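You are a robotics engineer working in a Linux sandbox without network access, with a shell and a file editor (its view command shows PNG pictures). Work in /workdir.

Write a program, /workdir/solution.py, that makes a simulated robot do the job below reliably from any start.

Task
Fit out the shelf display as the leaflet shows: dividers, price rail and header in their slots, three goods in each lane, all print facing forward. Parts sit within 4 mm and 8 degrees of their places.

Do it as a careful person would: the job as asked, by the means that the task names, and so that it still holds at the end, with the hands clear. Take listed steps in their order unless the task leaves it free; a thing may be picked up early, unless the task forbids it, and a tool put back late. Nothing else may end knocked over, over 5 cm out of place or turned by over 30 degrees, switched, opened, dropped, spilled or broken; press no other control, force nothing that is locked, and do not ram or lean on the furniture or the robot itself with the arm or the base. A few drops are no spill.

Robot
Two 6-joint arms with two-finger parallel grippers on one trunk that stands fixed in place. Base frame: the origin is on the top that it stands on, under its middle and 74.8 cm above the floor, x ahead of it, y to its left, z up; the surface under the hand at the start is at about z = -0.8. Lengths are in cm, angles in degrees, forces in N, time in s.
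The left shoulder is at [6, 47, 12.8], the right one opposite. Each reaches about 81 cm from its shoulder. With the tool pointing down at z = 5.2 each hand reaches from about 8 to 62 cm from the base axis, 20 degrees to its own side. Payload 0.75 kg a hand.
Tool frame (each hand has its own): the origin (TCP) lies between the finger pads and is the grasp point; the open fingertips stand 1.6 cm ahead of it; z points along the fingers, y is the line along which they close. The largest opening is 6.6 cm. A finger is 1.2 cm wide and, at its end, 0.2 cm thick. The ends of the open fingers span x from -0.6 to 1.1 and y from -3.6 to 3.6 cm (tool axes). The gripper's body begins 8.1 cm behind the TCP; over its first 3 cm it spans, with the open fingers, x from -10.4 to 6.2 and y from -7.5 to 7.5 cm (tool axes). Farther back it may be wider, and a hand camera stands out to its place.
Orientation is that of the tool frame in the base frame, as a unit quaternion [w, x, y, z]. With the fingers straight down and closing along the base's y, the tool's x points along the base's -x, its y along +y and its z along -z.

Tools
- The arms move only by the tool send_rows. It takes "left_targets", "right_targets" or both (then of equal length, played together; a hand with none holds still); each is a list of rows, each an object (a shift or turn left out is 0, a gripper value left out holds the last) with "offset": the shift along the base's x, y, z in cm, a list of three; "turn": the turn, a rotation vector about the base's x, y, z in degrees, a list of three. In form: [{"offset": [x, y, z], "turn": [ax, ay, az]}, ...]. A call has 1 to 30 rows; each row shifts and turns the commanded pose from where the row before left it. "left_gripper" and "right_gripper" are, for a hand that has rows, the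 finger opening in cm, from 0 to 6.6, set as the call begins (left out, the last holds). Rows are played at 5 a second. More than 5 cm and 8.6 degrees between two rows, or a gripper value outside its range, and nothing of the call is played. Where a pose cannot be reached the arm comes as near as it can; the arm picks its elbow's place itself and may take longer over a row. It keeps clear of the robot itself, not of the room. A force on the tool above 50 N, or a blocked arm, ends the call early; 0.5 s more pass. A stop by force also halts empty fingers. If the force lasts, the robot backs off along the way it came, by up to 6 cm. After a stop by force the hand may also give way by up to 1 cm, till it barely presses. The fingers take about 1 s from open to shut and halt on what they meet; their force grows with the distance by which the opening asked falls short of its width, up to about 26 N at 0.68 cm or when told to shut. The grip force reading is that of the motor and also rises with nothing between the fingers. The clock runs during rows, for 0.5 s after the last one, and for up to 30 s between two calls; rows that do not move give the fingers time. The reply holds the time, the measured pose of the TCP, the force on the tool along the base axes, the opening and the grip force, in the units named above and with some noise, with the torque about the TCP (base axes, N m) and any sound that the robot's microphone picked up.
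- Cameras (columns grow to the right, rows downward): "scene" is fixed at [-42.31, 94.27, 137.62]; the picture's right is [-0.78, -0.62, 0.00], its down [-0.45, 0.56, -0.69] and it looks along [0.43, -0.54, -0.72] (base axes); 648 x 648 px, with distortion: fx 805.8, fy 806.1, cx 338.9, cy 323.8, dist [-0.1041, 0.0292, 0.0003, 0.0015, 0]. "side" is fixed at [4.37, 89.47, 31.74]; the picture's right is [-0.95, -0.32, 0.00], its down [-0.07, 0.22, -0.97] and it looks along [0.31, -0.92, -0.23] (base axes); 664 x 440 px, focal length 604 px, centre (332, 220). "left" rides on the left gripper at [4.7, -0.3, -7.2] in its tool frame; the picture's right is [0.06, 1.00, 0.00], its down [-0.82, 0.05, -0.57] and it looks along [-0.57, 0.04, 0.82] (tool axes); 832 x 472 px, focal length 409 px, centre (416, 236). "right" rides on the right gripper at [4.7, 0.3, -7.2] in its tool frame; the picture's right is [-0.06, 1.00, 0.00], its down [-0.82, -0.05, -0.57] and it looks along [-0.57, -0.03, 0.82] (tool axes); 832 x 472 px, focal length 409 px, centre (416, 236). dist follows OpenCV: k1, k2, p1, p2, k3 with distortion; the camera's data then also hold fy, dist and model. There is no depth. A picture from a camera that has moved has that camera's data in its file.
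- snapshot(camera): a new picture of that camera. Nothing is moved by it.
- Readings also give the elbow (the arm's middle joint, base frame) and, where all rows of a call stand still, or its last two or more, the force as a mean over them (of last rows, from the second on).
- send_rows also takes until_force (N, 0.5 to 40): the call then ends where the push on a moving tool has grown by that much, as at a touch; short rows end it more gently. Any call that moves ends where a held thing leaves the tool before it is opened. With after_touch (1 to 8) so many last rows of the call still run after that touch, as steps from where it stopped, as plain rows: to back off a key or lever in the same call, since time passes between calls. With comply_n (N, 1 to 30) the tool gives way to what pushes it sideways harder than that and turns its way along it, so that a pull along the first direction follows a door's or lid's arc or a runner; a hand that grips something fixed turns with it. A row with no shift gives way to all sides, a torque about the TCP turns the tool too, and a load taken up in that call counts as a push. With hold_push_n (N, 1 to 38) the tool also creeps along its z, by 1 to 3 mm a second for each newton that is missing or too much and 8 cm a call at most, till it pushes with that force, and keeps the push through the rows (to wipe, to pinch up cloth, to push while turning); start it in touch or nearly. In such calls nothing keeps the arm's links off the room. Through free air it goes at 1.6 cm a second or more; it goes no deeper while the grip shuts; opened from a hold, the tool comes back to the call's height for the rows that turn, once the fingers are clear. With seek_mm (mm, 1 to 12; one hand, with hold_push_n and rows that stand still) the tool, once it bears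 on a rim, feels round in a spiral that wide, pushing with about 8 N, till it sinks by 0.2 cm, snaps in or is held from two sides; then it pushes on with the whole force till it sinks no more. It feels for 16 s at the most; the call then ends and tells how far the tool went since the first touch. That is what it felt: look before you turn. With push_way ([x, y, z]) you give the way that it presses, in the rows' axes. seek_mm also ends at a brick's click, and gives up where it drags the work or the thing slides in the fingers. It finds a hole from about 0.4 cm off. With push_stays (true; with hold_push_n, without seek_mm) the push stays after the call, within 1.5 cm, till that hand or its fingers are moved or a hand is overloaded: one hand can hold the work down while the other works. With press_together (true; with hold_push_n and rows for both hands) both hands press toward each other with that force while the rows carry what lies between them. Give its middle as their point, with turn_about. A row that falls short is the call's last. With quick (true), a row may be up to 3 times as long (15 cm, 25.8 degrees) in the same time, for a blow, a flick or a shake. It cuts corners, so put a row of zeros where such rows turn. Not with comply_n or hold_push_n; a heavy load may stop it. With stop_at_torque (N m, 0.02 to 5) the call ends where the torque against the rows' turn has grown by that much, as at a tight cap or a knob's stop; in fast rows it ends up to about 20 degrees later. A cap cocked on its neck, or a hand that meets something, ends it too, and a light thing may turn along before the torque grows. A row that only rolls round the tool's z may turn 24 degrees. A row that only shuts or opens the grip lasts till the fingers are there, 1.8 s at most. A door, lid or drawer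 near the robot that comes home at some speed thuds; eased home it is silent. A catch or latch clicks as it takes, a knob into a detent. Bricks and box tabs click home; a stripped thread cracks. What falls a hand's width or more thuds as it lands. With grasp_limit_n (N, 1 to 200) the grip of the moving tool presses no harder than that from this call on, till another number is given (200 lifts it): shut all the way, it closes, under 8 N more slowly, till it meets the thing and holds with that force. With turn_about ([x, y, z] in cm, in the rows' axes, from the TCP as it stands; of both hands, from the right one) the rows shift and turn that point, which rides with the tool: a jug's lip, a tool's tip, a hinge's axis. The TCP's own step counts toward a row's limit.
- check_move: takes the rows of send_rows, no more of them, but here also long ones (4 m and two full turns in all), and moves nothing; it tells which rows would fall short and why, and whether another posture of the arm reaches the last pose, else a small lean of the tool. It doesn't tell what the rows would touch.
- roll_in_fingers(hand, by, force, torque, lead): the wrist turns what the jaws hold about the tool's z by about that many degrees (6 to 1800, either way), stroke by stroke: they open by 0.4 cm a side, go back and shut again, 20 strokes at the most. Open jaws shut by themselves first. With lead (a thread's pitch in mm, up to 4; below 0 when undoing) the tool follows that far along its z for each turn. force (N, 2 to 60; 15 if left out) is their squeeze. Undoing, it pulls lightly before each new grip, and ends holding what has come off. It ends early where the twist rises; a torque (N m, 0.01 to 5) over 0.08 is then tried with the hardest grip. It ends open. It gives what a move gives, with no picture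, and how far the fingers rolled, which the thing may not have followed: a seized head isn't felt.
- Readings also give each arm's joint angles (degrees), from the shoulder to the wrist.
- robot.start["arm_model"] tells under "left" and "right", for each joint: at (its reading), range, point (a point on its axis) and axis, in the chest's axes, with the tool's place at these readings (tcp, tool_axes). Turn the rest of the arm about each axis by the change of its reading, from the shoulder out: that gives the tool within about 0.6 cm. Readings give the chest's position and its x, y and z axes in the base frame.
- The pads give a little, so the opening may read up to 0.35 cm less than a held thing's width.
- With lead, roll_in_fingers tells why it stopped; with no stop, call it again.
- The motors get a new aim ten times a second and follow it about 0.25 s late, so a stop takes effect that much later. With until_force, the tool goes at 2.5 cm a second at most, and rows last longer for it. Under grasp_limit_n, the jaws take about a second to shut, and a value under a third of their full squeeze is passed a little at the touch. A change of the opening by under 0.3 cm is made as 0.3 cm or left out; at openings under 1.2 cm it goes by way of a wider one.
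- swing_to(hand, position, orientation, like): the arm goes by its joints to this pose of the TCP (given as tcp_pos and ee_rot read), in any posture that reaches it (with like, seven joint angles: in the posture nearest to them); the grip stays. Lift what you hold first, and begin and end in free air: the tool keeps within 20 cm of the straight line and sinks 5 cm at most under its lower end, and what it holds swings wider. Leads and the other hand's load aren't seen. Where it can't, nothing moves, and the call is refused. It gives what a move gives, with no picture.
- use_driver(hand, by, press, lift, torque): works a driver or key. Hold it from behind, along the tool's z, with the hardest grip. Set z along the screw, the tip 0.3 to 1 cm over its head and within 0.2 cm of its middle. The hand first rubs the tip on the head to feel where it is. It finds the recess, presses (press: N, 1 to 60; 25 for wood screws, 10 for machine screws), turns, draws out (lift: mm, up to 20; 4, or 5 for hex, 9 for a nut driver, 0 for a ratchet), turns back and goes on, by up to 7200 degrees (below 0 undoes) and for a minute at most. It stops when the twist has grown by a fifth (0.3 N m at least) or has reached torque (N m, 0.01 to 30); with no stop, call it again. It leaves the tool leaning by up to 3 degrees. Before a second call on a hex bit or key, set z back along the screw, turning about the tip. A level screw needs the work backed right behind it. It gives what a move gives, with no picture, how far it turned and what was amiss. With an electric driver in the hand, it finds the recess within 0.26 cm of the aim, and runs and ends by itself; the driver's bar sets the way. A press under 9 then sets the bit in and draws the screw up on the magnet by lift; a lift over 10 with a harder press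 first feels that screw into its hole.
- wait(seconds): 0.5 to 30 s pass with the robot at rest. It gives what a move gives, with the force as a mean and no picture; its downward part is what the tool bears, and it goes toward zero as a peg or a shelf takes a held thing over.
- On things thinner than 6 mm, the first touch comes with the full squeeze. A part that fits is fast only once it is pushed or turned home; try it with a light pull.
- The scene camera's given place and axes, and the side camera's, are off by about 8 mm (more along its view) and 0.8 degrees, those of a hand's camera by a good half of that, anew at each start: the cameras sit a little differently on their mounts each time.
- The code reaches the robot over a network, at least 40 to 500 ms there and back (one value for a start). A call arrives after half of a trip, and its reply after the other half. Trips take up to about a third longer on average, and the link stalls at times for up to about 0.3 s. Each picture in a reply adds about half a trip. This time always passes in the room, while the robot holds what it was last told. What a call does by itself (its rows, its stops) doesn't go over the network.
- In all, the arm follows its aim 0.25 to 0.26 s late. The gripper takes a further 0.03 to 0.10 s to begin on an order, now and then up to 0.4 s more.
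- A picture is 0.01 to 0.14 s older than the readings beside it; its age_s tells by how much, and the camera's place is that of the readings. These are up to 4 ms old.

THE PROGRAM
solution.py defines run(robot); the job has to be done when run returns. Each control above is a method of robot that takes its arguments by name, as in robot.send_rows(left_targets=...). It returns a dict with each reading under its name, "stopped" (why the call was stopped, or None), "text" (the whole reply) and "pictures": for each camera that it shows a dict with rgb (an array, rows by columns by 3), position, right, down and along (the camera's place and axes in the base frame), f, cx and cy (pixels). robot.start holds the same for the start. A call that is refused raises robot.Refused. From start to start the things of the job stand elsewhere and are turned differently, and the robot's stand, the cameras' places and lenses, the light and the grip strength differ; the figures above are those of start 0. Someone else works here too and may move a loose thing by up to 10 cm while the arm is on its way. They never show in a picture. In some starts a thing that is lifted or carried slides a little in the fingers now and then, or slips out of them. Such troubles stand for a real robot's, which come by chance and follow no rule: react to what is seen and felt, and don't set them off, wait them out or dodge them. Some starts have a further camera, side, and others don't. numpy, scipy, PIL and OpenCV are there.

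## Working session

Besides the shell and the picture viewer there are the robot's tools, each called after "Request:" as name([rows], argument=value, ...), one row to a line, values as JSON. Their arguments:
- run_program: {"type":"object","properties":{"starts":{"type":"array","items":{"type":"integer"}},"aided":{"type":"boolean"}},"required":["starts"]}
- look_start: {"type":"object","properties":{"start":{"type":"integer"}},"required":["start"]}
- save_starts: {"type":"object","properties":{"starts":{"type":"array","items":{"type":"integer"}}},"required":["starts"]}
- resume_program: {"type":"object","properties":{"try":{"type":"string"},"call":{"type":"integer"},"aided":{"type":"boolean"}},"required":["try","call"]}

Start 0 reads:
t: 0.0
left_tcp_pos: [33.69, 10.11, 21.17]
left_ee_rot: [-0.007, 0.004, 1.0, 0.009]
left_force: [0.9, -0.4, 0.6]
left_moment: [0.03, -0.04, -0.01]
left_finger_gap: 6.6
left_grasp_force: 0.1
left_joint angles: [53.1, 21.9, 0.0, 62.9, 0.1, 96.6, 52.6]
left_elbow: [16.01, 33.6, 38.39]
right_tcp_pos: [26.98, -9.98, 26.85]
right_ee_rot: [-0.006, -0.004, 1.0, -0.008]
right_force: [-1.0, 0.3, -0.1]
right_moment: [0.01, 0.01, 0.0]
right_finger_gap: 6.6
right_grasp_force: 0.0
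right_joint angles: [60.4, 15.4, 0.0, 61.8, 0.2, 104.0, 59.9]
right_elbow: [12.8, -35.08, 40.11]
chest position: [-0.01, -0.0, 12.79]
chest axes: [[1.0, -0.0001, 0.0], [0.0001, 1.0, 0.0], [0.0, 0.0, 1.0]]
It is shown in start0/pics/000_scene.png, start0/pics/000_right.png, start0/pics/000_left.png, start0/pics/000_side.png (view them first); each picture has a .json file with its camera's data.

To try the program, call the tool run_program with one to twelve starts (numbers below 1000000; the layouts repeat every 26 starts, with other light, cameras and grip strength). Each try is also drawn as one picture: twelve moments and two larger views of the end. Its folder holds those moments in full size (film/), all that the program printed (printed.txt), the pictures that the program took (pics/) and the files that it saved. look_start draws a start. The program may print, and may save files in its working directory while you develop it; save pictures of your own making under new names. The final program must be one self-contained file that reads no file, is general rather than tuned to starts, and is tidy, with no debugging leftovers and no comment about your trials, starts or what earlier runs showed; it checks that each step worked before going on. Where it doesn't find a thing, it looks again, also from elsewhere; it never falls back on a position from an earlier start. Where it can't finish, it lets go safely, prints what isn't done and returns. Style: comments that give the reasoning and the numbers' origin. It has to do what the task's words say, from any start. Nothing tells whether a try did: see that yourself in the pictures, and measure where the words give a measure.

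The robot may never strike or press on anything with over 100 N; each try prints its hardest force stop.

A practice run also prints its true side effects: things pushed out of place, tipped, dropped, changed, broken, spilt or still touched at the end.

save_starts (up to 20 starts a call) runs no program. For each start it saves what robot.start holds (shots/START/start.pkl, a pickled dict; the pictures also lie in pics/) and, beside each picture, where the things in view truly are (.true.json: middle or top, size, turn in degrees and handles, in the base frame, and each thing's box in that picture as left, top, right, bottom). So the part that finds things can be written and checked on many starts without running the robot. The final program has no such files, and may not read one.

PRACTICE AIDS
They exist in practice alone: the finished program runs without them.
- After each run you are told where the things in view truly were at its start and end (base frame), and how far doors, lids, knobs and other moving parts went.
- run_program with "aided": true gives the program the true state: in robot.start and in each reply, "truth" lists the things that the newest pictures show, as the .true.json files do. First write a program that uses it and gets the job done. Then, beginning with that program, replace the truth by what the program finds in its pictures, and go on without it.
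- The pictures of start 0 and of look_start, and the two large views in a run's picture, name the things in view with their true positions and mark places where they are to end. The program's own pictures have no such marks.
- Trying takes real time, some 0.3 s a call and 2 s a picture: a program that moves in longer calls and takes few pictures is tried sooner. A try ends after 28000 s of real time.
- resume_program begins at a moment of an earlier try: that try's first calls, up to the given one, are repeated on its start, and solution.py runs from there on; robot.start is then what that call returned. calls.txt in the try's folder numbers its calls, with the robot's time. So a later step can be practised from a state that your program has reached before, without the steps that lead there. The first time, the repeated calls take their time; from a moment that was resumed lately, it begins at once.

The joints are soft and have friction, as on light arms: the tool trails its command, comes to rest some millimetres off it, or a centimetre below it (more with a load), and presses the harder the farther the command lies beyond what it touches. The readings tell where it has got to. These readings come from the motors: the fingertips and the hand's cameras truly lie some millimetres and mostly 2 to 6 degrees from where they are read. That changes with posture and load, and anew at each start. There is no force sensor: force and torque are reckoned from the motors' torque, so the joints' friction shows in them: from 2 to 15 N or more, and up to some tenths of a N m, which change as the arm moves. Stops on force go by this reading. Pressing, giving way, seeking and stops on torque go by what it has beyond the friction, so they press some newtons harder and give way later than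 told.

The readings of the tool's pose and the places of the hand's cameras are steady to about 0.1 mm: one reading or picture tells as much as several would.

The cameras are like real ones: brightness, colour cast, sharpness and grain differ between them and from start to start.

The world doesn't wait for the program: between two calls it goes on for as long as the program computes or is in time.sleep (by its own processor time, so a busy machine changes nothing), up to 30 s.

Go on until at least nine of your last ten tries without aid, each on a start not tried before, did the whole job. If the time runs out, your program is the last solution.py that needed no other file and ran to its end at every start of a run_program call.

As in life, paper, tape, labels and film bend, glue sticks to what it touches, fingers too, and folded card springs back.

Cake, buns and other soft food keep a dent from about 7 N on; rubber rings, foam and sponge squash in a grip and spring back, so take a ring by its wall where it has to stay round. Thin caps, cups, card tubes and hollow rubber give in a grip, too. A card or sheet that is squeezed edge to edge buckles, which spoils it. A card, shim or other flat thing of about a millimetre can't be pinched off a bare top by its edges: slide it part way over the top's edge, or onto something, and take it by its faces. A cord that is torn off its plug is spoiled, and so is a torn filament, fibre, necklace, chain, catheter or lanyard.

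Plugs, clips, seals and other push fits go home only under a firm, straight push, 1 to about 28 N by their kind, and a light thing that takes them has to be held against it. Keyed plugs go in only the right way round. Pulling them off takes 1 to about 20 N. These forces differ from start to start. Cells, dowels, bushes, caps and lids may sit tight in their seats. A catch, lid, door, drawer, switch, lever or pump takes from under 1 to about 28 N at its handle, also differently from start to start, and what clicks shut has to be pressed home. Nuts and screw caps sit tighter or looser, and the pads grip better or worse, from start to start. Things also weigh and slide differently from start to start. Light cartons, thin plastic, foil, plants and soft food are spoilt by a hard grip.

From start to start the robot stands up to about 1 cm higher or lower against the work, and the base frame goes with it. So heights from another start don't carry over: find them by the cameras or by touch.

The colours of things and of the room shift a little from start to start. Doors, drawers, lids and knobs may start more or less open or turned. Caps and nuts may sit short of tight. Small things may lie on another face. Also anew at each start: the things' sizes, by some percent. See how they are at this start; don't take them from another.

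```bash
cd /workdir; ls -laR . | head -60; for f in start0/pics/*.json; do echo $f; cat $f; echo; done; nproc; free -g; python3 -V
```

```text
.:
total 16
drwxr-xr-x  4 agent agent 4096 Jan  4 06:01 .
drwxr-xr-x 22 root  root  4096 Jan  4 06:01 ..
drwxr-xr-x  2 agent agent 4096 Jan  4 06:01 pics
drwxr-xr-x  3 agent agent 4096 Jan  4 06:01 start0

./pics:
total 8
drwxr-xr-x 2 agent agent 4096 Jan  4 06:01 .
drwxr-xr-x 4 agent agent 4096 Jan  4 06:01 ..

./start0:
total 12
drwxr-xr-x 3 agent agent 4096 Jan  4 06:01 .
drwxr-xr-x 4 agent agent 4096 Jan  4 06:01 ..
drwxr-xr-x 2 agent agent 4096 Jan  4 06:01 pics

./start0/pics:
total 1976
drwxr-xr-x 2 agent agent   4096 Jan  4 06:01 .
drwxr-xr-x 3 agent agent   4096 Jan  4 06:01 ..
-rw-r--r-- 1 agent agent    193 Jan  1  1970 000_left.json
-rw-r--r-- 1 agent agent 473801 Jan  1  1970 000_left.png
-rw-r--r-- 1 agent agent    194 Jan  1  1970 000_right.json
-rw-r--r-- 1 agent agent 592059 Jan  1  1970 000_right.png
-rw-r--r-- 1 agent agent    276 Jan  1  1970 000_scene.json
-rw-r--r-- 1 agent agent 521012 Jan  1  1970 000_scene.png
-rw-r--r-- 1 agent agent    194 Jan  1  1970 000_side.json
-rw-r--r-- 1 agent agent 403775 Jan  1  1970 000_side.png
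start0/pics/000_left.json
{"position": [29.04, 9.75, 28.47], "right": [-0.0527, 0.9985, 0.0177], "down": [0.8255, 0.0335, 0.5634], "along": [0.5619, 0.0443, -0.826], "f": 408.6, "cx": 416.0, "cy": 236.0, "age_s": 0.037}
start0/pics/000_right.json
{"position": [22.37, -9.71, 34.1], "right": [0.0501, 0.9986, -0.018], "down": [0.824, -0.0312, 0.5657], "along": [0.5643, -0.0432, -0.8244], "f": 408.6, "cx": 416.0, "cy": 236.0, "age_s": 0.031}
start0/pics/000_scene.json
{"position": [-42.31, 94.27, 137.62], "right": [-0.7821, -0.6231, 0.0], "down": [-0.4498, 0.5646, -0.6921], "along": [0.4312, -0.5413, -0.7218], "f": 805.8, "cx": 338.9, "cy": 323.8, "fy": 806.1, "dist": [-0.1041, 0.0292, 0.0003, 0.0015, 0], "model": "radial", "age_s": 0.053}
start0/pics/000_side.json
{"position": [4.37, 89.47, 31.74], "right": [-0.9484, -0.3171, 0.0], "down": [-0.0722, 0.216, -0.9737], "along": [0.3088, -0.9235, -0.2278], "f": 604.4, "cx": 332.0, "cy": 220.0, "age_s": 0.103}
2
               total        used        free      shared  buff/cache   available
Mem:               3           0           3           0           0           3
Swap:              0           0           0
Python 3.13.15
```

View /workdir/start0/pics/000_scene.png

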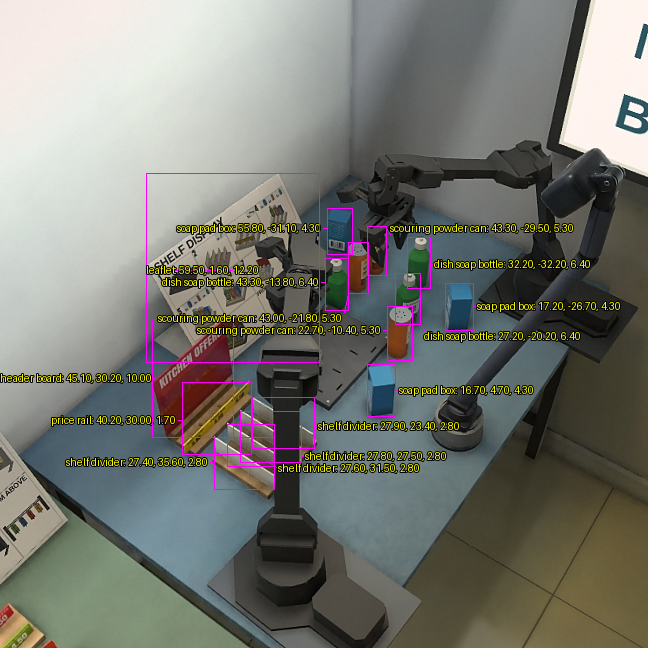

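View /workdir/start0/pics/000_right.png

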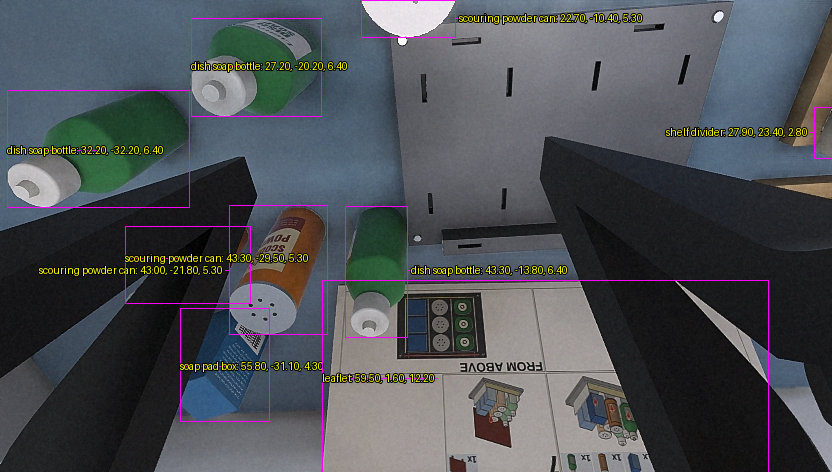

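View /workdir/start0/pics/000_left.png

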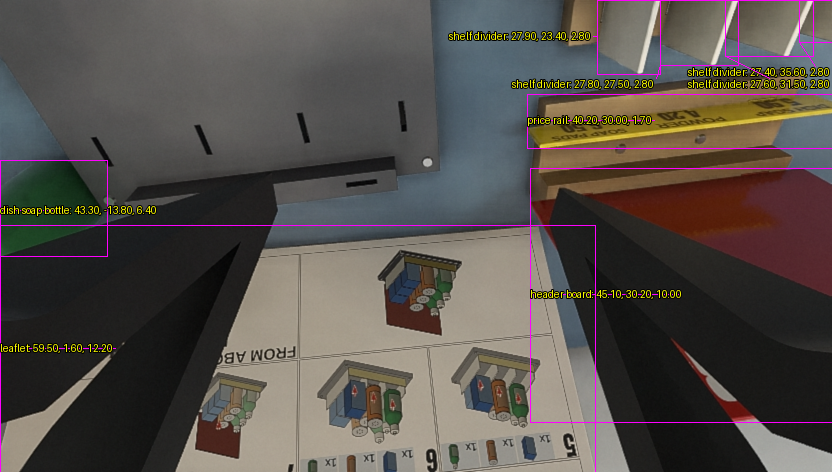

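View /workdir/start0/pics/000_side.png

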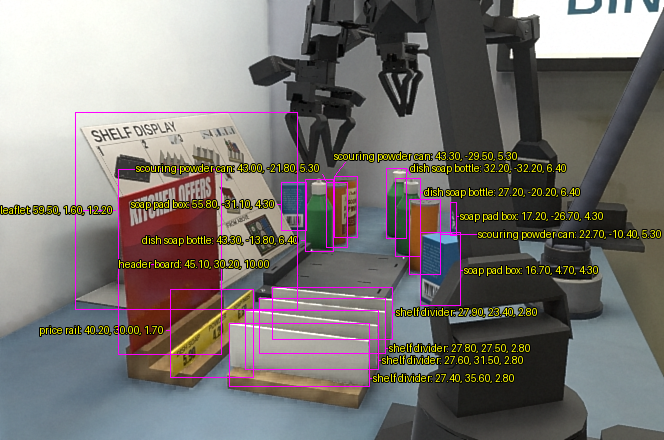

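Request:
save_starts(starts=[0,1,2,3,4,5,6,7,8,9,10,11,12])

```text
shots/0: start.pkl, pics/000_scene.true.json, pics/000_right.true.json, pics/000_left.true.json, pics/000_side.true.json
shots/1: start.pkl, pics/000_scene.true.json, pics/000_right.true.json, pics/000_left.true.json, pics/000_side.true.json
shots/2: start.pkl, pics/000_scene.true.json, pics/000_right.true.json, pics/000_left.true.json, pics/000_side.true.json
shots/3: start.pkl, pics/000_scene.true.json, pics/000_right.true.json, pics/000_left.true.json, pics/000_side.true.json
shots/4: start.pkl, pics/000_scene.true.json, pics/000_right.true.json, pics/000_left.true.json, pics/000_side.true.json
shots/5: start.pkl, pics/000_scene.true.json, pics/000_right.true.json, pics/000_left.true.json, pics/000_side.true.json
shots/6: start.pkl, pics/000_scene.true.json, pics/000_right.true.json, pics/000_left.true.json, pics/000_side.true.json
shots/7: start.pkl, pics/000_scene.true.json, pics/000_right.true.json, pics/000_left.true.json, pics/000_side.true.json
shots/8: start.pkl, pics/000_scene.true.json, pics/000_right.true.json, pics/000_left.true.json, pics/000_side.true.json
shots/9: start.pkl, pics/000_scene.true.json, pics/000_right.true.json, pics/000_left.true.json, pics/000_side.true.json
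shots/10: start.pkl, pics/000_scene.true.json, pics/000_right.true.json, pics/000_left.true.json, pics/000_side.true.json
shots/11: start.pkl, pics/000_scene.true.json, pics/000_right.true.json, pics/000_left.true.json, pics/000_side.true.json
start 12: the simulator could not run this start; take another
```

Request:
look_start(start=1)

```text
t: 0.0
left_tcp_pos: [33.33, 11.58, 21.35]
left_ee_rot: [-0.007, 0.003, 1.0, 0.009]
left_force: [-0.1, -0.4, 0.3]
left_moment: [-0.01, -0.03, -0.01]
left_finger_gap: 6.59
left_grasp_force: 0.1
left_joint angles: [52.3, 18.7, 0.0, 67.5, 0.1, 95.1, 52.0]
left_elbow: [15.3, 34.9, 39.29]
right_tcp_pos: [36.27, -20.65, 21.44]
right_ee_rot: [-0.008, -0.002, 1.0, -0.006]
right_force: [0.9, -0.2, -0.5]
right_moment: [-0.01, -0.02, -0.02]
right_finger_gap: 6.59
right_grasp_force: 0.1
right_joint angles: [41.0, 8.9, 0.0, 81.3, 0.1, 91.0, 40.8]
right_elbow: [13.89, -40.08, 41.52]
chest position: [0.01, 0.0, 12.8]
chest axes: [[1.0, 0.0002, 0.0], [-0.0002, 1.0, 0.0], [0.0, 0.0, 1.0]]
pictures: runs/002_start1/pics/000_scene.png, runs/002_start1/pics/000_right.png, runs/002_start1/pics/000_left.png, runs/002_start1/pics/000_side.png
```

```bash
cd /workdir; cat shots/0/pics/000_scene.true.json; echo; python3 -c "
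import pickle
d=pickle.load(open('shots/0/start.pkl','rb'))
for k,v in d.items():
    if k=='pictures':
        for c,p in v.items():
            print(c,{a:(b if a!='rgb' else b.shape) for a,b in p.items()})
    else: print(k,':',v)
"; ls shots/0/pics; pip list 2>/dev/null
```

```text
{"time_s": 0.0, "things": [{"name": "shelf divider", "centre": [27.4, 35.6, 2.8], "size": [15.6, 0.3, 6.2], "yaw": 2.0, "tilt": 0, "foot_top_z": [-0.3, 5.9], "box": [214, 437, 274, 489]}, {"name": "shelf divider", "centre": [27.6, 31.5, 2.8], "size": [15.6, 0.3, 6.2], "yaw": 2.0, "tilt": 0, "foot_top_z": [-0.3, 5.9], "box": [227, 424, 274, 466]}, {"name": "shelf divider", "centre": [27.8, 27.5, 2.8], "size": [15.6, 0.3, 6.2], "yaw": 2.0, "tilt": 0, "foot_top_z": [-0.3, 5.9], "box": [240, 411, 301, 462]}, {"name": "shelf divider", "centre": [27.9, 23.4, 2.8], "size": [15.6, 0.3, 6.2], "yaw": 2.0, "tilt": 0, "foot_top_z": [-0.3, 5.9], "box": [252, 397, 314, 448]}, {"name": "price rail", "centre": [40.2, 30.0, 1.7], "size": [20.7, 0.3, 4.0], "yaw": -88.0, "tilt": 0, "foot_top_z": [-0.3, 3.7], "box": [182, 382, 251, 454]}, {"name": "header board", "centre": [45.1, 30.2, 10.0], "size": [20.7, 0.3, 20.3], "yaw": -88.0, "tilt": 0, "foot_top_z": [-0.2, 20.1], "box": [152, 319, 233, 437]}, {"name": "dish soap bottle", "centre": [27.2, -20.2, 6.4], "size": [5.1, 4.7, 14.4], "yaw": -115.0, "tilt": 0, "foot_top_z": [-0.8, 13.6], "box": [395, 273, 420, 324]}, {"name": "dish soap bottle", "centre": [32.2, -32.2, 6.4], "size": [5.1, 4.7, 14.4], "yaw": 24.0, "tilt": 0, "foot_top_z": [-0.8, 13.6], "box": [407, 237, 430, 288]}, {"name": "dish soap bottle", "centre": [43.3, -13.8, 6.4], "size": [5.1, 4.7, 14.4], "yaw": 9.0, "tilt": 0, "foot_top_z": [-0.8, 13.6], "box": [325, 258, 348, 310]}, {"name": "scouring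 powder can", "centre": [43.0, -21.8, 5.3], "size": [4.9, 4.9, 12.2], "yaw": -60.0, "tilt": 0, "foot_top_z": [-0.8, 11.4], "box": [348, 242, 368, 293]}, {"name": "scouring powder can", "centre": [43.3, -29.5, 5.3], "size": [4.9, 4.9, 12.2], "yaw": -99.0, "tilt": 0, "foot_top_z": [-0.8, 11.4], "box": [367, 226, 386, 275]}, {"name": "scouring powder can", "centre": [22.7, -10.4, 5.3], "size": [4.9, 4.9, 12.2], "yaw": -38.0, "tilt": 0, "foot_top_z": [-0.8, 11.4], "box": [387, 306, 412, 360]}, {"name": "soap pad box", "centre": [17.2, -26.7, 4.3], "size": [5.3, 4.7, 10.1], "yaw": 131.0, "tilt": 0, "foot_top_z": [-0.8, 9.3], "box": [445, 283, 473, 330]}, {"name": "soap pad box", "centre": [16.7, 4.7, 4.3], "size": [5.3, 4.7, 10.1], "yaw": -42.0, "tilt": 0, "foot_top_z": [-0.8, 9.3], "box": [367, 364, 395, 416]}, {"name": "soap pad box", "centre": [55.8, -31.1, 4.3], "size": [5.3, 4.7, 10.1], "yaw": 20.0, "tilt": 0, "foot_top_z": [-0.8, 9.3], "box": [327, 208, 352, 254]}, {"name": "leaflet", "centre": [59.5, 1.6, 12.2], "size": [41.2, 18.9, 26.0], "yaw": -90.0, "tilt": 0, "foot_top_z": [-0.8, 25.2], "box": [146, 173, 319, 362]}]}
stopped : None
text : t: 0.0
left_tcp_pos: [33.69, 10.11, 21.17]
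left_ee_rot: [-0.007, 0.004, 1.0, 0.009]
left_force: [0.9, -0.4, 0.6]
left_moment: [0.03, -0.04, -0.01]
left_finger_gap: 6.6
left_grasp_force: 0.1
left_joint angles: [53.1, 21.9, 0.0, 62.9, 0.1, 96.6, 52.6]
left_elbow: [16.01, 33.6, 38.39]
right_tcp_pos: [26.98, -9.98, 26.85]
right_ee_rot: [-0.006, -0.004, 1.0, -0.008]
right_force: [-1.0, 0.3, -0.1]
right_moment: [0.01, 0.01, 0.0]
right_finger_gap: 6.6
right_grasp_force: 0.0
right_joint angles: [60.4, 15.4, 0.0, 61.8, 0.2, 104.0, 59.9]
right_elbow: [12.8, -35.08, 40.11]
chest position: [-0.01, -0.0, 12.79]
chest axes: [[1.0, -0.0001, 0.0], [0.0001, 1.0, 0.0], [0.0, 0.0, 1.0]]
t : 0.0
left_tcp_pos : [33.69, 10.11, 21.17]
left_ee_rot : [-0.007, 0.004, 1.0, 0.009]
left_force : [0.9, -0.4, 0.6]
left_moment : [0.03, -0.04, -0.01]
left_finger_gap : 6.6
left_grasp_force : 0.1
left_joint angles : [53.1, 21.9, 0.0, 62.9, 0.1, 96.6, 52.6]
left_elbow : [16.01, 33.6, 38.39]
right_tcp_pos : [26.98, -9.98, 26.85]
right_ee_rot : [-0.006, -0.004, 1.0, -0.008]
right_force : [-1.0, 0.3, -0.1]
right_moment : [0.01, 0.01, 0.0]
right_finger_gap : 6.6
right_grasp_force : 0.0
right_joint angles : [60.4, 15.4, 0.0, 61.8, 0.2, 104.0, 59.9]
right_elbow : [12.8, -35.08, 40.11]
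chest position : [-0.01, -0.0, 12.79]
chest axes : [[1.0, -0.0001, 0.0], [0.0001, 1.0, 0.0], [0.0, 0.0, 1.0]]
scene {'position': array([-42.31,  94.27, 137.62]), 'right': array([-0.7821, -0.6231,  0.    ]), 'down': array([-0.4498,  0.5646, -0.6921]), 'along': array([ 0.4312, -0.5413, -0.7218]), 'f': 805.8, 'cx': 338.9, 'cy': 323.8, 'fy': 806.1, 'dist': array([-0.1041,  0.0292,  0.0003,  0.0015,  0.    ]), 'model': 'radial', 'age_s': 0.053, 'rgb': (648, 648, 3)}
right {'position': array([22.37, -9.71, 34.1 ]), 'right': array([ 0.0501,  0.9986, -0.018 ]), 'down': array([ 0.824 , -0.0312,  0.5657]), 'along': array([ 0.5643, -0.0432, -0.8244]), 'f': 408.6, 'cx': 416.0, 'cy': 236.0, 'age_s': 0.031, 'rgb': (472, 832, 3)}
left {'position': array([29.04,  9.75, 28.47]), 'right': array([-0.0527,  0.9985,  0.0177]), 'down': array([0.8255, 0.0335, 0.5634]), 'along': array([ 0.5619,  0.0443, -0.826 ]), 'f': 408.6, 'cx': 416.0, 'cy': 236.0, 'age_s': 0.037, 'rgb': (472, 832, 3)}
side {'position': array([ 4.37, 89.47, 31.74]), 'right': array([-0.9484, -0.3171,  0.    ]), 'down': array([-0.0722,  0.216 , -0.9737]), 'along': array([ 0.3088, -0.9235, -0.2278]), 'f': 604.4, 'cx': 332.0, 'cy': 220.0, 'age_s': 0.103, 'rgb': (440, 664, 3)}
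arm_model : {'left': {'at': [53.07, 21.9, 0.0, 62.9, 0.08, 96.55, 52.58], 'range': [[-175.0, 175.0], [-104.0, 70.0], [0.0, 0.0], [2.0, 178.0], [-175.0, 175.0], [-105.0, 126.0], [-175.0, 175.0]], 'point': [[6.0, 47.0, -4.8], [6.0, 47.0, 0.0], [6.0, 47.0, 0.0], [16.04, 33.64, 25.62], [28.01, 17.72, 27.43], [34.0, 9.76, 28.33], [33.84, 9.94, 17.86]], 'axis': [[0.0, 0.0, -1.0], [0.7993, 0.6009, 0.0], [0.0, 0.0, 0.0], [0.7993, 0.6009, 0.0], [-0.5984, 0.7961, -0.0905], [0.7994, 0.6008, -0.0015], [0.0154, -0.018, 0.9997]], 'slides': [False, False, False, False, False, False, False], 'tcp': [33.7, 10.12, 8.36], 'tool_axes': [[-0.9999, 0.0078, 0.0147], [0.008, 0.9998, 0.0179], [-0.0146, 0.018, -0.9997]]}, 'right': {'at': [60.38, 15.39, 0.0, 61.8, 0.2, 103.99, 59.88], 'range': [[-175.0, 175.0], [-104.0, 70.0], [0.0, 0.0], [2.0, 178.0], [-175.0, 175.0], [-105.0, 126.0], [-175.0, 175.0]], 'point': [[6.0, -47.0, -4.8], [6.0, -47.0, 0.0], [6.0, -47.0, 0.0], [12.77, -35.09, 27.35], [22.41, -18.13, 31.78], [27.23, -9.66, 34.0], [27.09, -9.83, 23.53]], 'axis': [[0.0, 0.0, 1.0], [-0.8694, 0.4942, 0.0], [0.0, 0.0, 0.0], [-0.8694, 0.4942, 0.0], [0.4819, 0.8477, 0.2218], [-0.8697, 0.4935, 0.0034], [-0.0131, -0.0163, -0.9998]], 'slides': [False, False, False, False, False, False, False], 'tcp': [26.97, -9.98, 14.03], 'tool_axes': [[-0.9999, -0.0087, 0.0124], [-0.0089, 0.9998, -0.0161], [-0.0123, -0.0162, -0.9998]]}}
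000_left.json
000_left.png
000_left.true.json
000_right.json
000_right.png
000_right.true.json
000_scene.json
000_scene.png
000_scene.true.json
000_side.json
000_side.png
000_side.true.json
```

View /workdir/runs/002_start1/pics/000_scene.png

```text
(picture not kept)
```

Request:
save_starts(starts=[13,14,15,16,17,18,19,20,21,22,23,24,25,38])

```text
shots/13: start.pkl, pics/000_scene.true.json, pics/000_right.true.json, pics/000_left.true.json, pics/000_side.true.json
shots/14: start.pkl, pics/000_scene.true.json, pics/000_right.true.json, pics/000_left.true.json, pics/000_side.true.json
shots/15: start.pkl, pics/000_scene.true.json, pics/000_right.true.json, pics/000_left.true.json, pics/000_side.true.json
shots/16: start.pkl, pics/000_scene.true.json, pics/000_right.true.json, pics/000_left.true.json, pics/000_side.true.json
shots/17: start.pkl, pics/000_scene.true.json, pics/000_right.true.json, pics/000_left.true.json, pics/000_side.true.json
shots/18: start.pkl, pics/000_scene.true.json, pics/000_right.true.json, pics/000_left.true.json, pics/000_side.true.json
shots/19: start.pkl, pics/000_scene.true.json, pics/000_right.true.json, pics/000_left.true.json, pics/000_side.true.json
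shots/20: start.pkl, pics/000_scene.true.json, pics/000_right.true.json, pics/000_left.true.json, pics/000_side.true.json
shots/21: start.pkl, pics/000_scene.true.json, pics/000_right.true.json, pics/000_left.true.json, pics/000_side.true.json
shots/22: start.pkl, pics/000_scene.true.json, pics/000_right.true.json, pics/000_left.true.json, pics/000_side.true.json
shots/23: start.pkl, pics/000_scene.true.json, pics/000_right.true.json, pics/000_left.true.json, pics/000_side.true.json
shots/24: start.pkl, pics/000_scene.true.json, pics/000_right.true.json, pics/000_left.true.json, pics/000_side.true.json
shots/25: start.pkl, pics/000_scene.true.json, pics/000_right.true.json, pics/000_left.true.json, pics/000_side.true.json
start 38: the simulator could not run this start; take another
```

```bash
cd /workdir; mkdir -p view dev; cat > dev/sheet.py <<'E'
import pickle,glob,os,json,numpy as np,cv2
from PIL import Image
ids=sorted(int(os.path.basename(p)) for p in glob.glob('shots/*') if os.path.exists(p+'/start.pkl'))
ims=[]
for i in ids:
    d=pickle.load(open(f'shots/{i}/start.pkl','rb'))
    P=d['pictures']
    print(i,{c:(P[c]['rgb'].shape[:2],round(P[c]['f']),np.round(P[c]['position']).tolist(), 'dist' in P[c]) for c in P})
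    im=P['scene']['rgb'].copy()
    s=640/max(im.shape[:2]); im=cv2.resize(im,None,fx=s,fy=s)
    c=np.zeros((640,640,3),np.uint8); c[:im.shape[0],:im.shape[1]]=im
    cv2.putText(c,str(i),(10,30),0,1,(255,0,0),2)
    ims.append(c)
while len(ims)%6: ims.append(np.zeros_like(ims[0]))
for k in range(0,len(ims),6):
    Image.fromarray(np.vstack([np.hstack(ims[k:k+3]),np.hstack(ims[k+3:k+6])])).save(f'view/sheet{k//6}.png')
E
python3 dev/sheet.py; python3 -c "
import numpy, scipy, cv2, PIL; print(numpy.__version__, scipy.__version__, cv2.__version__, PIL.__version__)
try:
    import matplotlib; print('mpl')
except Exception as e: print(e)
"; which gcc cc g++; ls $(python3 -c "import site;print(site.getsitepackages()[0])")
```

```text
0 {'scene': ((648, 648), 806, [-42.0, 94.0, 138.0], True), 'right': ((472, 832), 409, [22.0, -10.0, 34.0], False), 'left': ((472, 832), 409, [29.0, 10.0, 28.0], False), 'side': ((440, 664), 604, [4.0, 89.0, 32.0], False)}
1 {'scene': ((648, 648), 806, [50.0, 85.0, 102.0], True), 'right': ((472, 832), 409, [32.0, -20.0, 29.0], False), 'left': ((472, 832), 409, [29.0, 11.0, 29.0], False), 'side': ((440, 664), 555, [2.0, -0.0, 107.0], False)}
2 {'scene': ((648, 648), 806, [-66.0, 93.0, 121.0], True), 'right': ((472, 832), 409, [31.0, -22.0, 31.0], False), 'left': ((472, 832), 409, [29.0, 8.0, 28.0], False), 'side': ((440, 664), 604, [-8.0, -20.0, 147.0], False)}
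3 {'scene': ((648, 648), 509, [-26.0, 54.0, 80.0], True), 'right': ((472, 832), 409, [25.0, -47.0, 40.0], False), 'left': ((472, 832), 409, [29.0, 9.0, 29.0], False), 'side': ((440, 664), 604, [-139.0, 217.0, 87.0], False)}
4 {'scene': ((648, 648), 791, [-15.0, 82.0, 114.0], True), 'right': ((472, 832), 409, [29.0, -9.0, 29.0], False), 'left': ((472, 832), 409, [33.0, 18.0, 29.0], False), 'side': ((440, 664), 552, [0.0, -15.0, 113.0], False)}
5 {'scene': ((648, 648), 806, [-42.0, 100.0, 132.0], True), 'right': ((472, 832), 409, [31.0, -21.0, 29.0], False), 'left': ((472, 832), 409, [27.0, 15.0, 29.0], False), 'side': ((440, 664), 380, [0.0, 15.0, 107.0], False)}
6 {'scene': ((648, 648), 536, [-28.0, 36.0, 83.0], True), 'right': ((472, 832), 409, [35.0, -47.0, 28.0], False), 'left': ((472, 832), 409, [30.0, 5.0, 29.0], False), 'side': ((440, 664), 405, [2.0, -44.0, 108.0], False)}
7 {'scene': ((648, 648), 640, [-30.0, 55.0, 75.0], True), 'right': ((472, 832), 409, [16.0, -47.0, 18.0], False), 'left': ((472, 832), 409, [16.0, 47.0, 18.0], False), 'side': ((440, 664), 534, [-1.0, -20.0, 108.0], False)}
8 {'scene': ((648, 648), 566, [-29.0, 28.0, 92.0], True), 'right': ((472, 832), 409, [32.0, -19.0, 28.0], False), 'left': ((472, 832), 409, [27.0, 16.0, 30.0], False), 'side': ((440, 664), 448, [-3.0, -26.0, 111.0], False)}
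9 {'scene': ((648, 648), 806, [-31.0, 85.0, 152.0], True), 'right': ((472, 832), 409, [29.0, -25.0, 33.0], False), 'left': ((472, 832), 409, [30.0, 4.0, 29.0], False), 'side': ((440, 664), 386, [6.0, -25.0, 111.0], False)}
10 {'scene': ((648, 648), 761, [-37.0, 70.0, 107.0], True), 'right': ((472, 832), 409, [26.0, -17.0, 33.0], False), 'left': ((472, 832), 409, [28.0, 13.0, 34.0], False), 'side': ((440, 664), 525, [4.0, -18.0, 114.0], False)}
11 {'scene': ((648, 648), 494, [-16.0, 46.0, 92.0], True), 'right': ((472, 832), 409, [28.0, -13.0, 29.0], False), 'left': ((472, 832), 409, [28.0, 13.0, 29.0], False), 'side': ((440, 664), 604, [-67.0, 81.0, 65.0], False)}
13 {'scene': ((648, 648), 806, [-93.0, 139.0, 128.0], True), 'right': ((472, 832), 409, [27.0, -15.0, 28.0], False), 'left': ((472, 832), 409, [29.0, 10.0, 28.0], False), 'side': ((440, 664), 467, [-1.0, 11.0, 106.0], False)}
14 {'scene': ((648, 648), 527, [53.0, 37.0, 96.0], True), 'right': ((472, 832), 409, [28.0, -26.0, 34.0], False), 'left': ((472, 832), 409, [29.0, 10.0, 29.0], False), 'side': ((440, 664), 604, [-21.0, 4.0, 146.0], False)}
15 {'scene': ((648, 648), 804, [45.0, 94.0, 105.0], True), 'right': ((472, 832), 409, [27.0, -14.0, 29.0], False), 'left': ((472, 832), 409, [29.0, 9.0, 28.0], False), 'side': ((440, 664), 467, [0.0, 12.0, 110.0], False)}
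16 {'scene': ((648, 648), 806, [-48.0, 87.0, 147.0], True), 'right': ((472, 832), 409, [29.0, -11.0, 29.0], False), 'left': ((472, 832), 409, [28.0, 13.0, 29.0], False), 'side': ((440, 664), 414, [-0.0, 15.0, 110.0], False)}
17 {'scene': ((648, 648), 806, [-37.0, 158.0, 136.0], True), 'right': ((472, 832), 409, [35.0, -47.0, 30.0], False), 'left': ((472, 832), 409, [29.0, 10.0, 31.0], False), 'side': ((440, 664), 604, [-16.0, -29.0, 142.0], False)}
18 {'scene': ((648, 648), 556, [-35.0, 43.0, 71.0], True), 'right': ((472, 832), 409, [28.0, -14.0, 29.0], False), 'left': ((472, 832), 409, [29.0, 11.0, 31.0], False), 'side': ((440, 664), 497, [-0.0, -19.0, 109.0], False)}
19 {'scene': ((648, 648), 806, [-94.0, 126.0, 142.0], True), 'right': ((472, 832), 409, [22.0, -23.0, 39.0], False), 'left': ((472, 832), 409, [30.0, 7.0, 29.0], False), 'side': ((440, 664), 566, [-5.0, -37.0, 139.0], False)}
20 {'scene': ((648, 648), 806, [-41.0, 61.0, 113.0], True), 'right': ((472, 832), 409, [30.0, -23.0, 32.0], False), 'left': ((472, 832), 409, [30.0, 4.0, 28.0], False), 'side': ((440, 664), 513, [-12.0, -21.0, 110.0], False)}
21 {'scene': ((648, 648), 522, [64.0, 35.0, 94.0], True), 'right': ((472, 832), 409, [27.0, -16.0, 35.0], False), 'left': ((472, 832), 409, [30.0, 7.0, 31.0], False), 'side': ((440, 664), 442, [7.0, -2.0, 109.0], False)}
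22 {'scene': ((648, 648), 588, [16.0, 45.0, 91.0], True), 'right': ((472, 832), 409, [39.0, -35.0, 29.0], False), 'left': ((472, 832), 409, [24.0, 2.0, 29.0], False), 'side': ((440, 664), 604, [3.0, 4.0, 143.0], False)}
23 {'scene': ((648, 648), 806, [-71.0, 92.0, 121.0], True), 'right': ((472, 832), 409, [29.0, -11.0, 28.0], False), 'left': ((472, 832), 409, [27.0, 16.0, 34.0], False), 'side': ((440, 664), 604, [52.0, 0.0, 148.0], False)}
24 {'scene': ((648, 648), 699, [-26.0, 74.0, 103.0], True), 'right': ((472, 832), 409, [28.0, -14.0, 29.0], False), 'left': ((472, 832), 409, [28.0, 14.0, 32.0], False), 'side': ((440, 664), 604, [-111.0, 217.0, 110.0], False)}
25 {'scene': ((648, 648), 806, [-86.0, 133.0, 148.0], True), 'right': ((472, 832), 409, [28.0, -13.0, 28.0], False), 'left': ((472, 832), 409, [28.0, 13.0, 29.0], False), 'side': ((440, 664), 474, [5.0, -34.0, 112.0], False)}
2.3.5 1.16.1 4.12.0 12.3.0
No module named 'matplotlib'
OpenGL
PIL
__pycache__
absl
absl_py-2.2.2.dist-info
etils
etils-1.12.0.dist-info
fsspec
fsspec-2024.12.0.dist-info
glfw
glfw-2.10.0.dist-info
importlib_resources
importlib_resources-6.4.4.dist-info
mujoco
mujoco-3.10.0.dist-info
mujoco.libs
numpy
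numpy-2.3.5.dist-info
numpy.libs
pillow-12.3.0.dist-info
pillow.libs
pyopengl-3.1.10.dist-info
scipy
scipy-1.16.1.dist-info
scipy.libs
typing_extensions-4.15.0.dist-info
typing_extensions.py
zipp
zipp-3.21.0.dist-infowhich: no gcc in (/usr/local/sbin:/usr/local/bin:/usr/sbin:/usr/bin:/sbin:/bin)
which: no cc in (/usr/local/sbin:/usr/local/bin:/usr/sbin:/usr/bin:/sbin:/bin)
which: no g++ in (/usr/local/sbin:/usr/local/bin:/usr/sbin:/usr/bin:/sbin:/bin)
```

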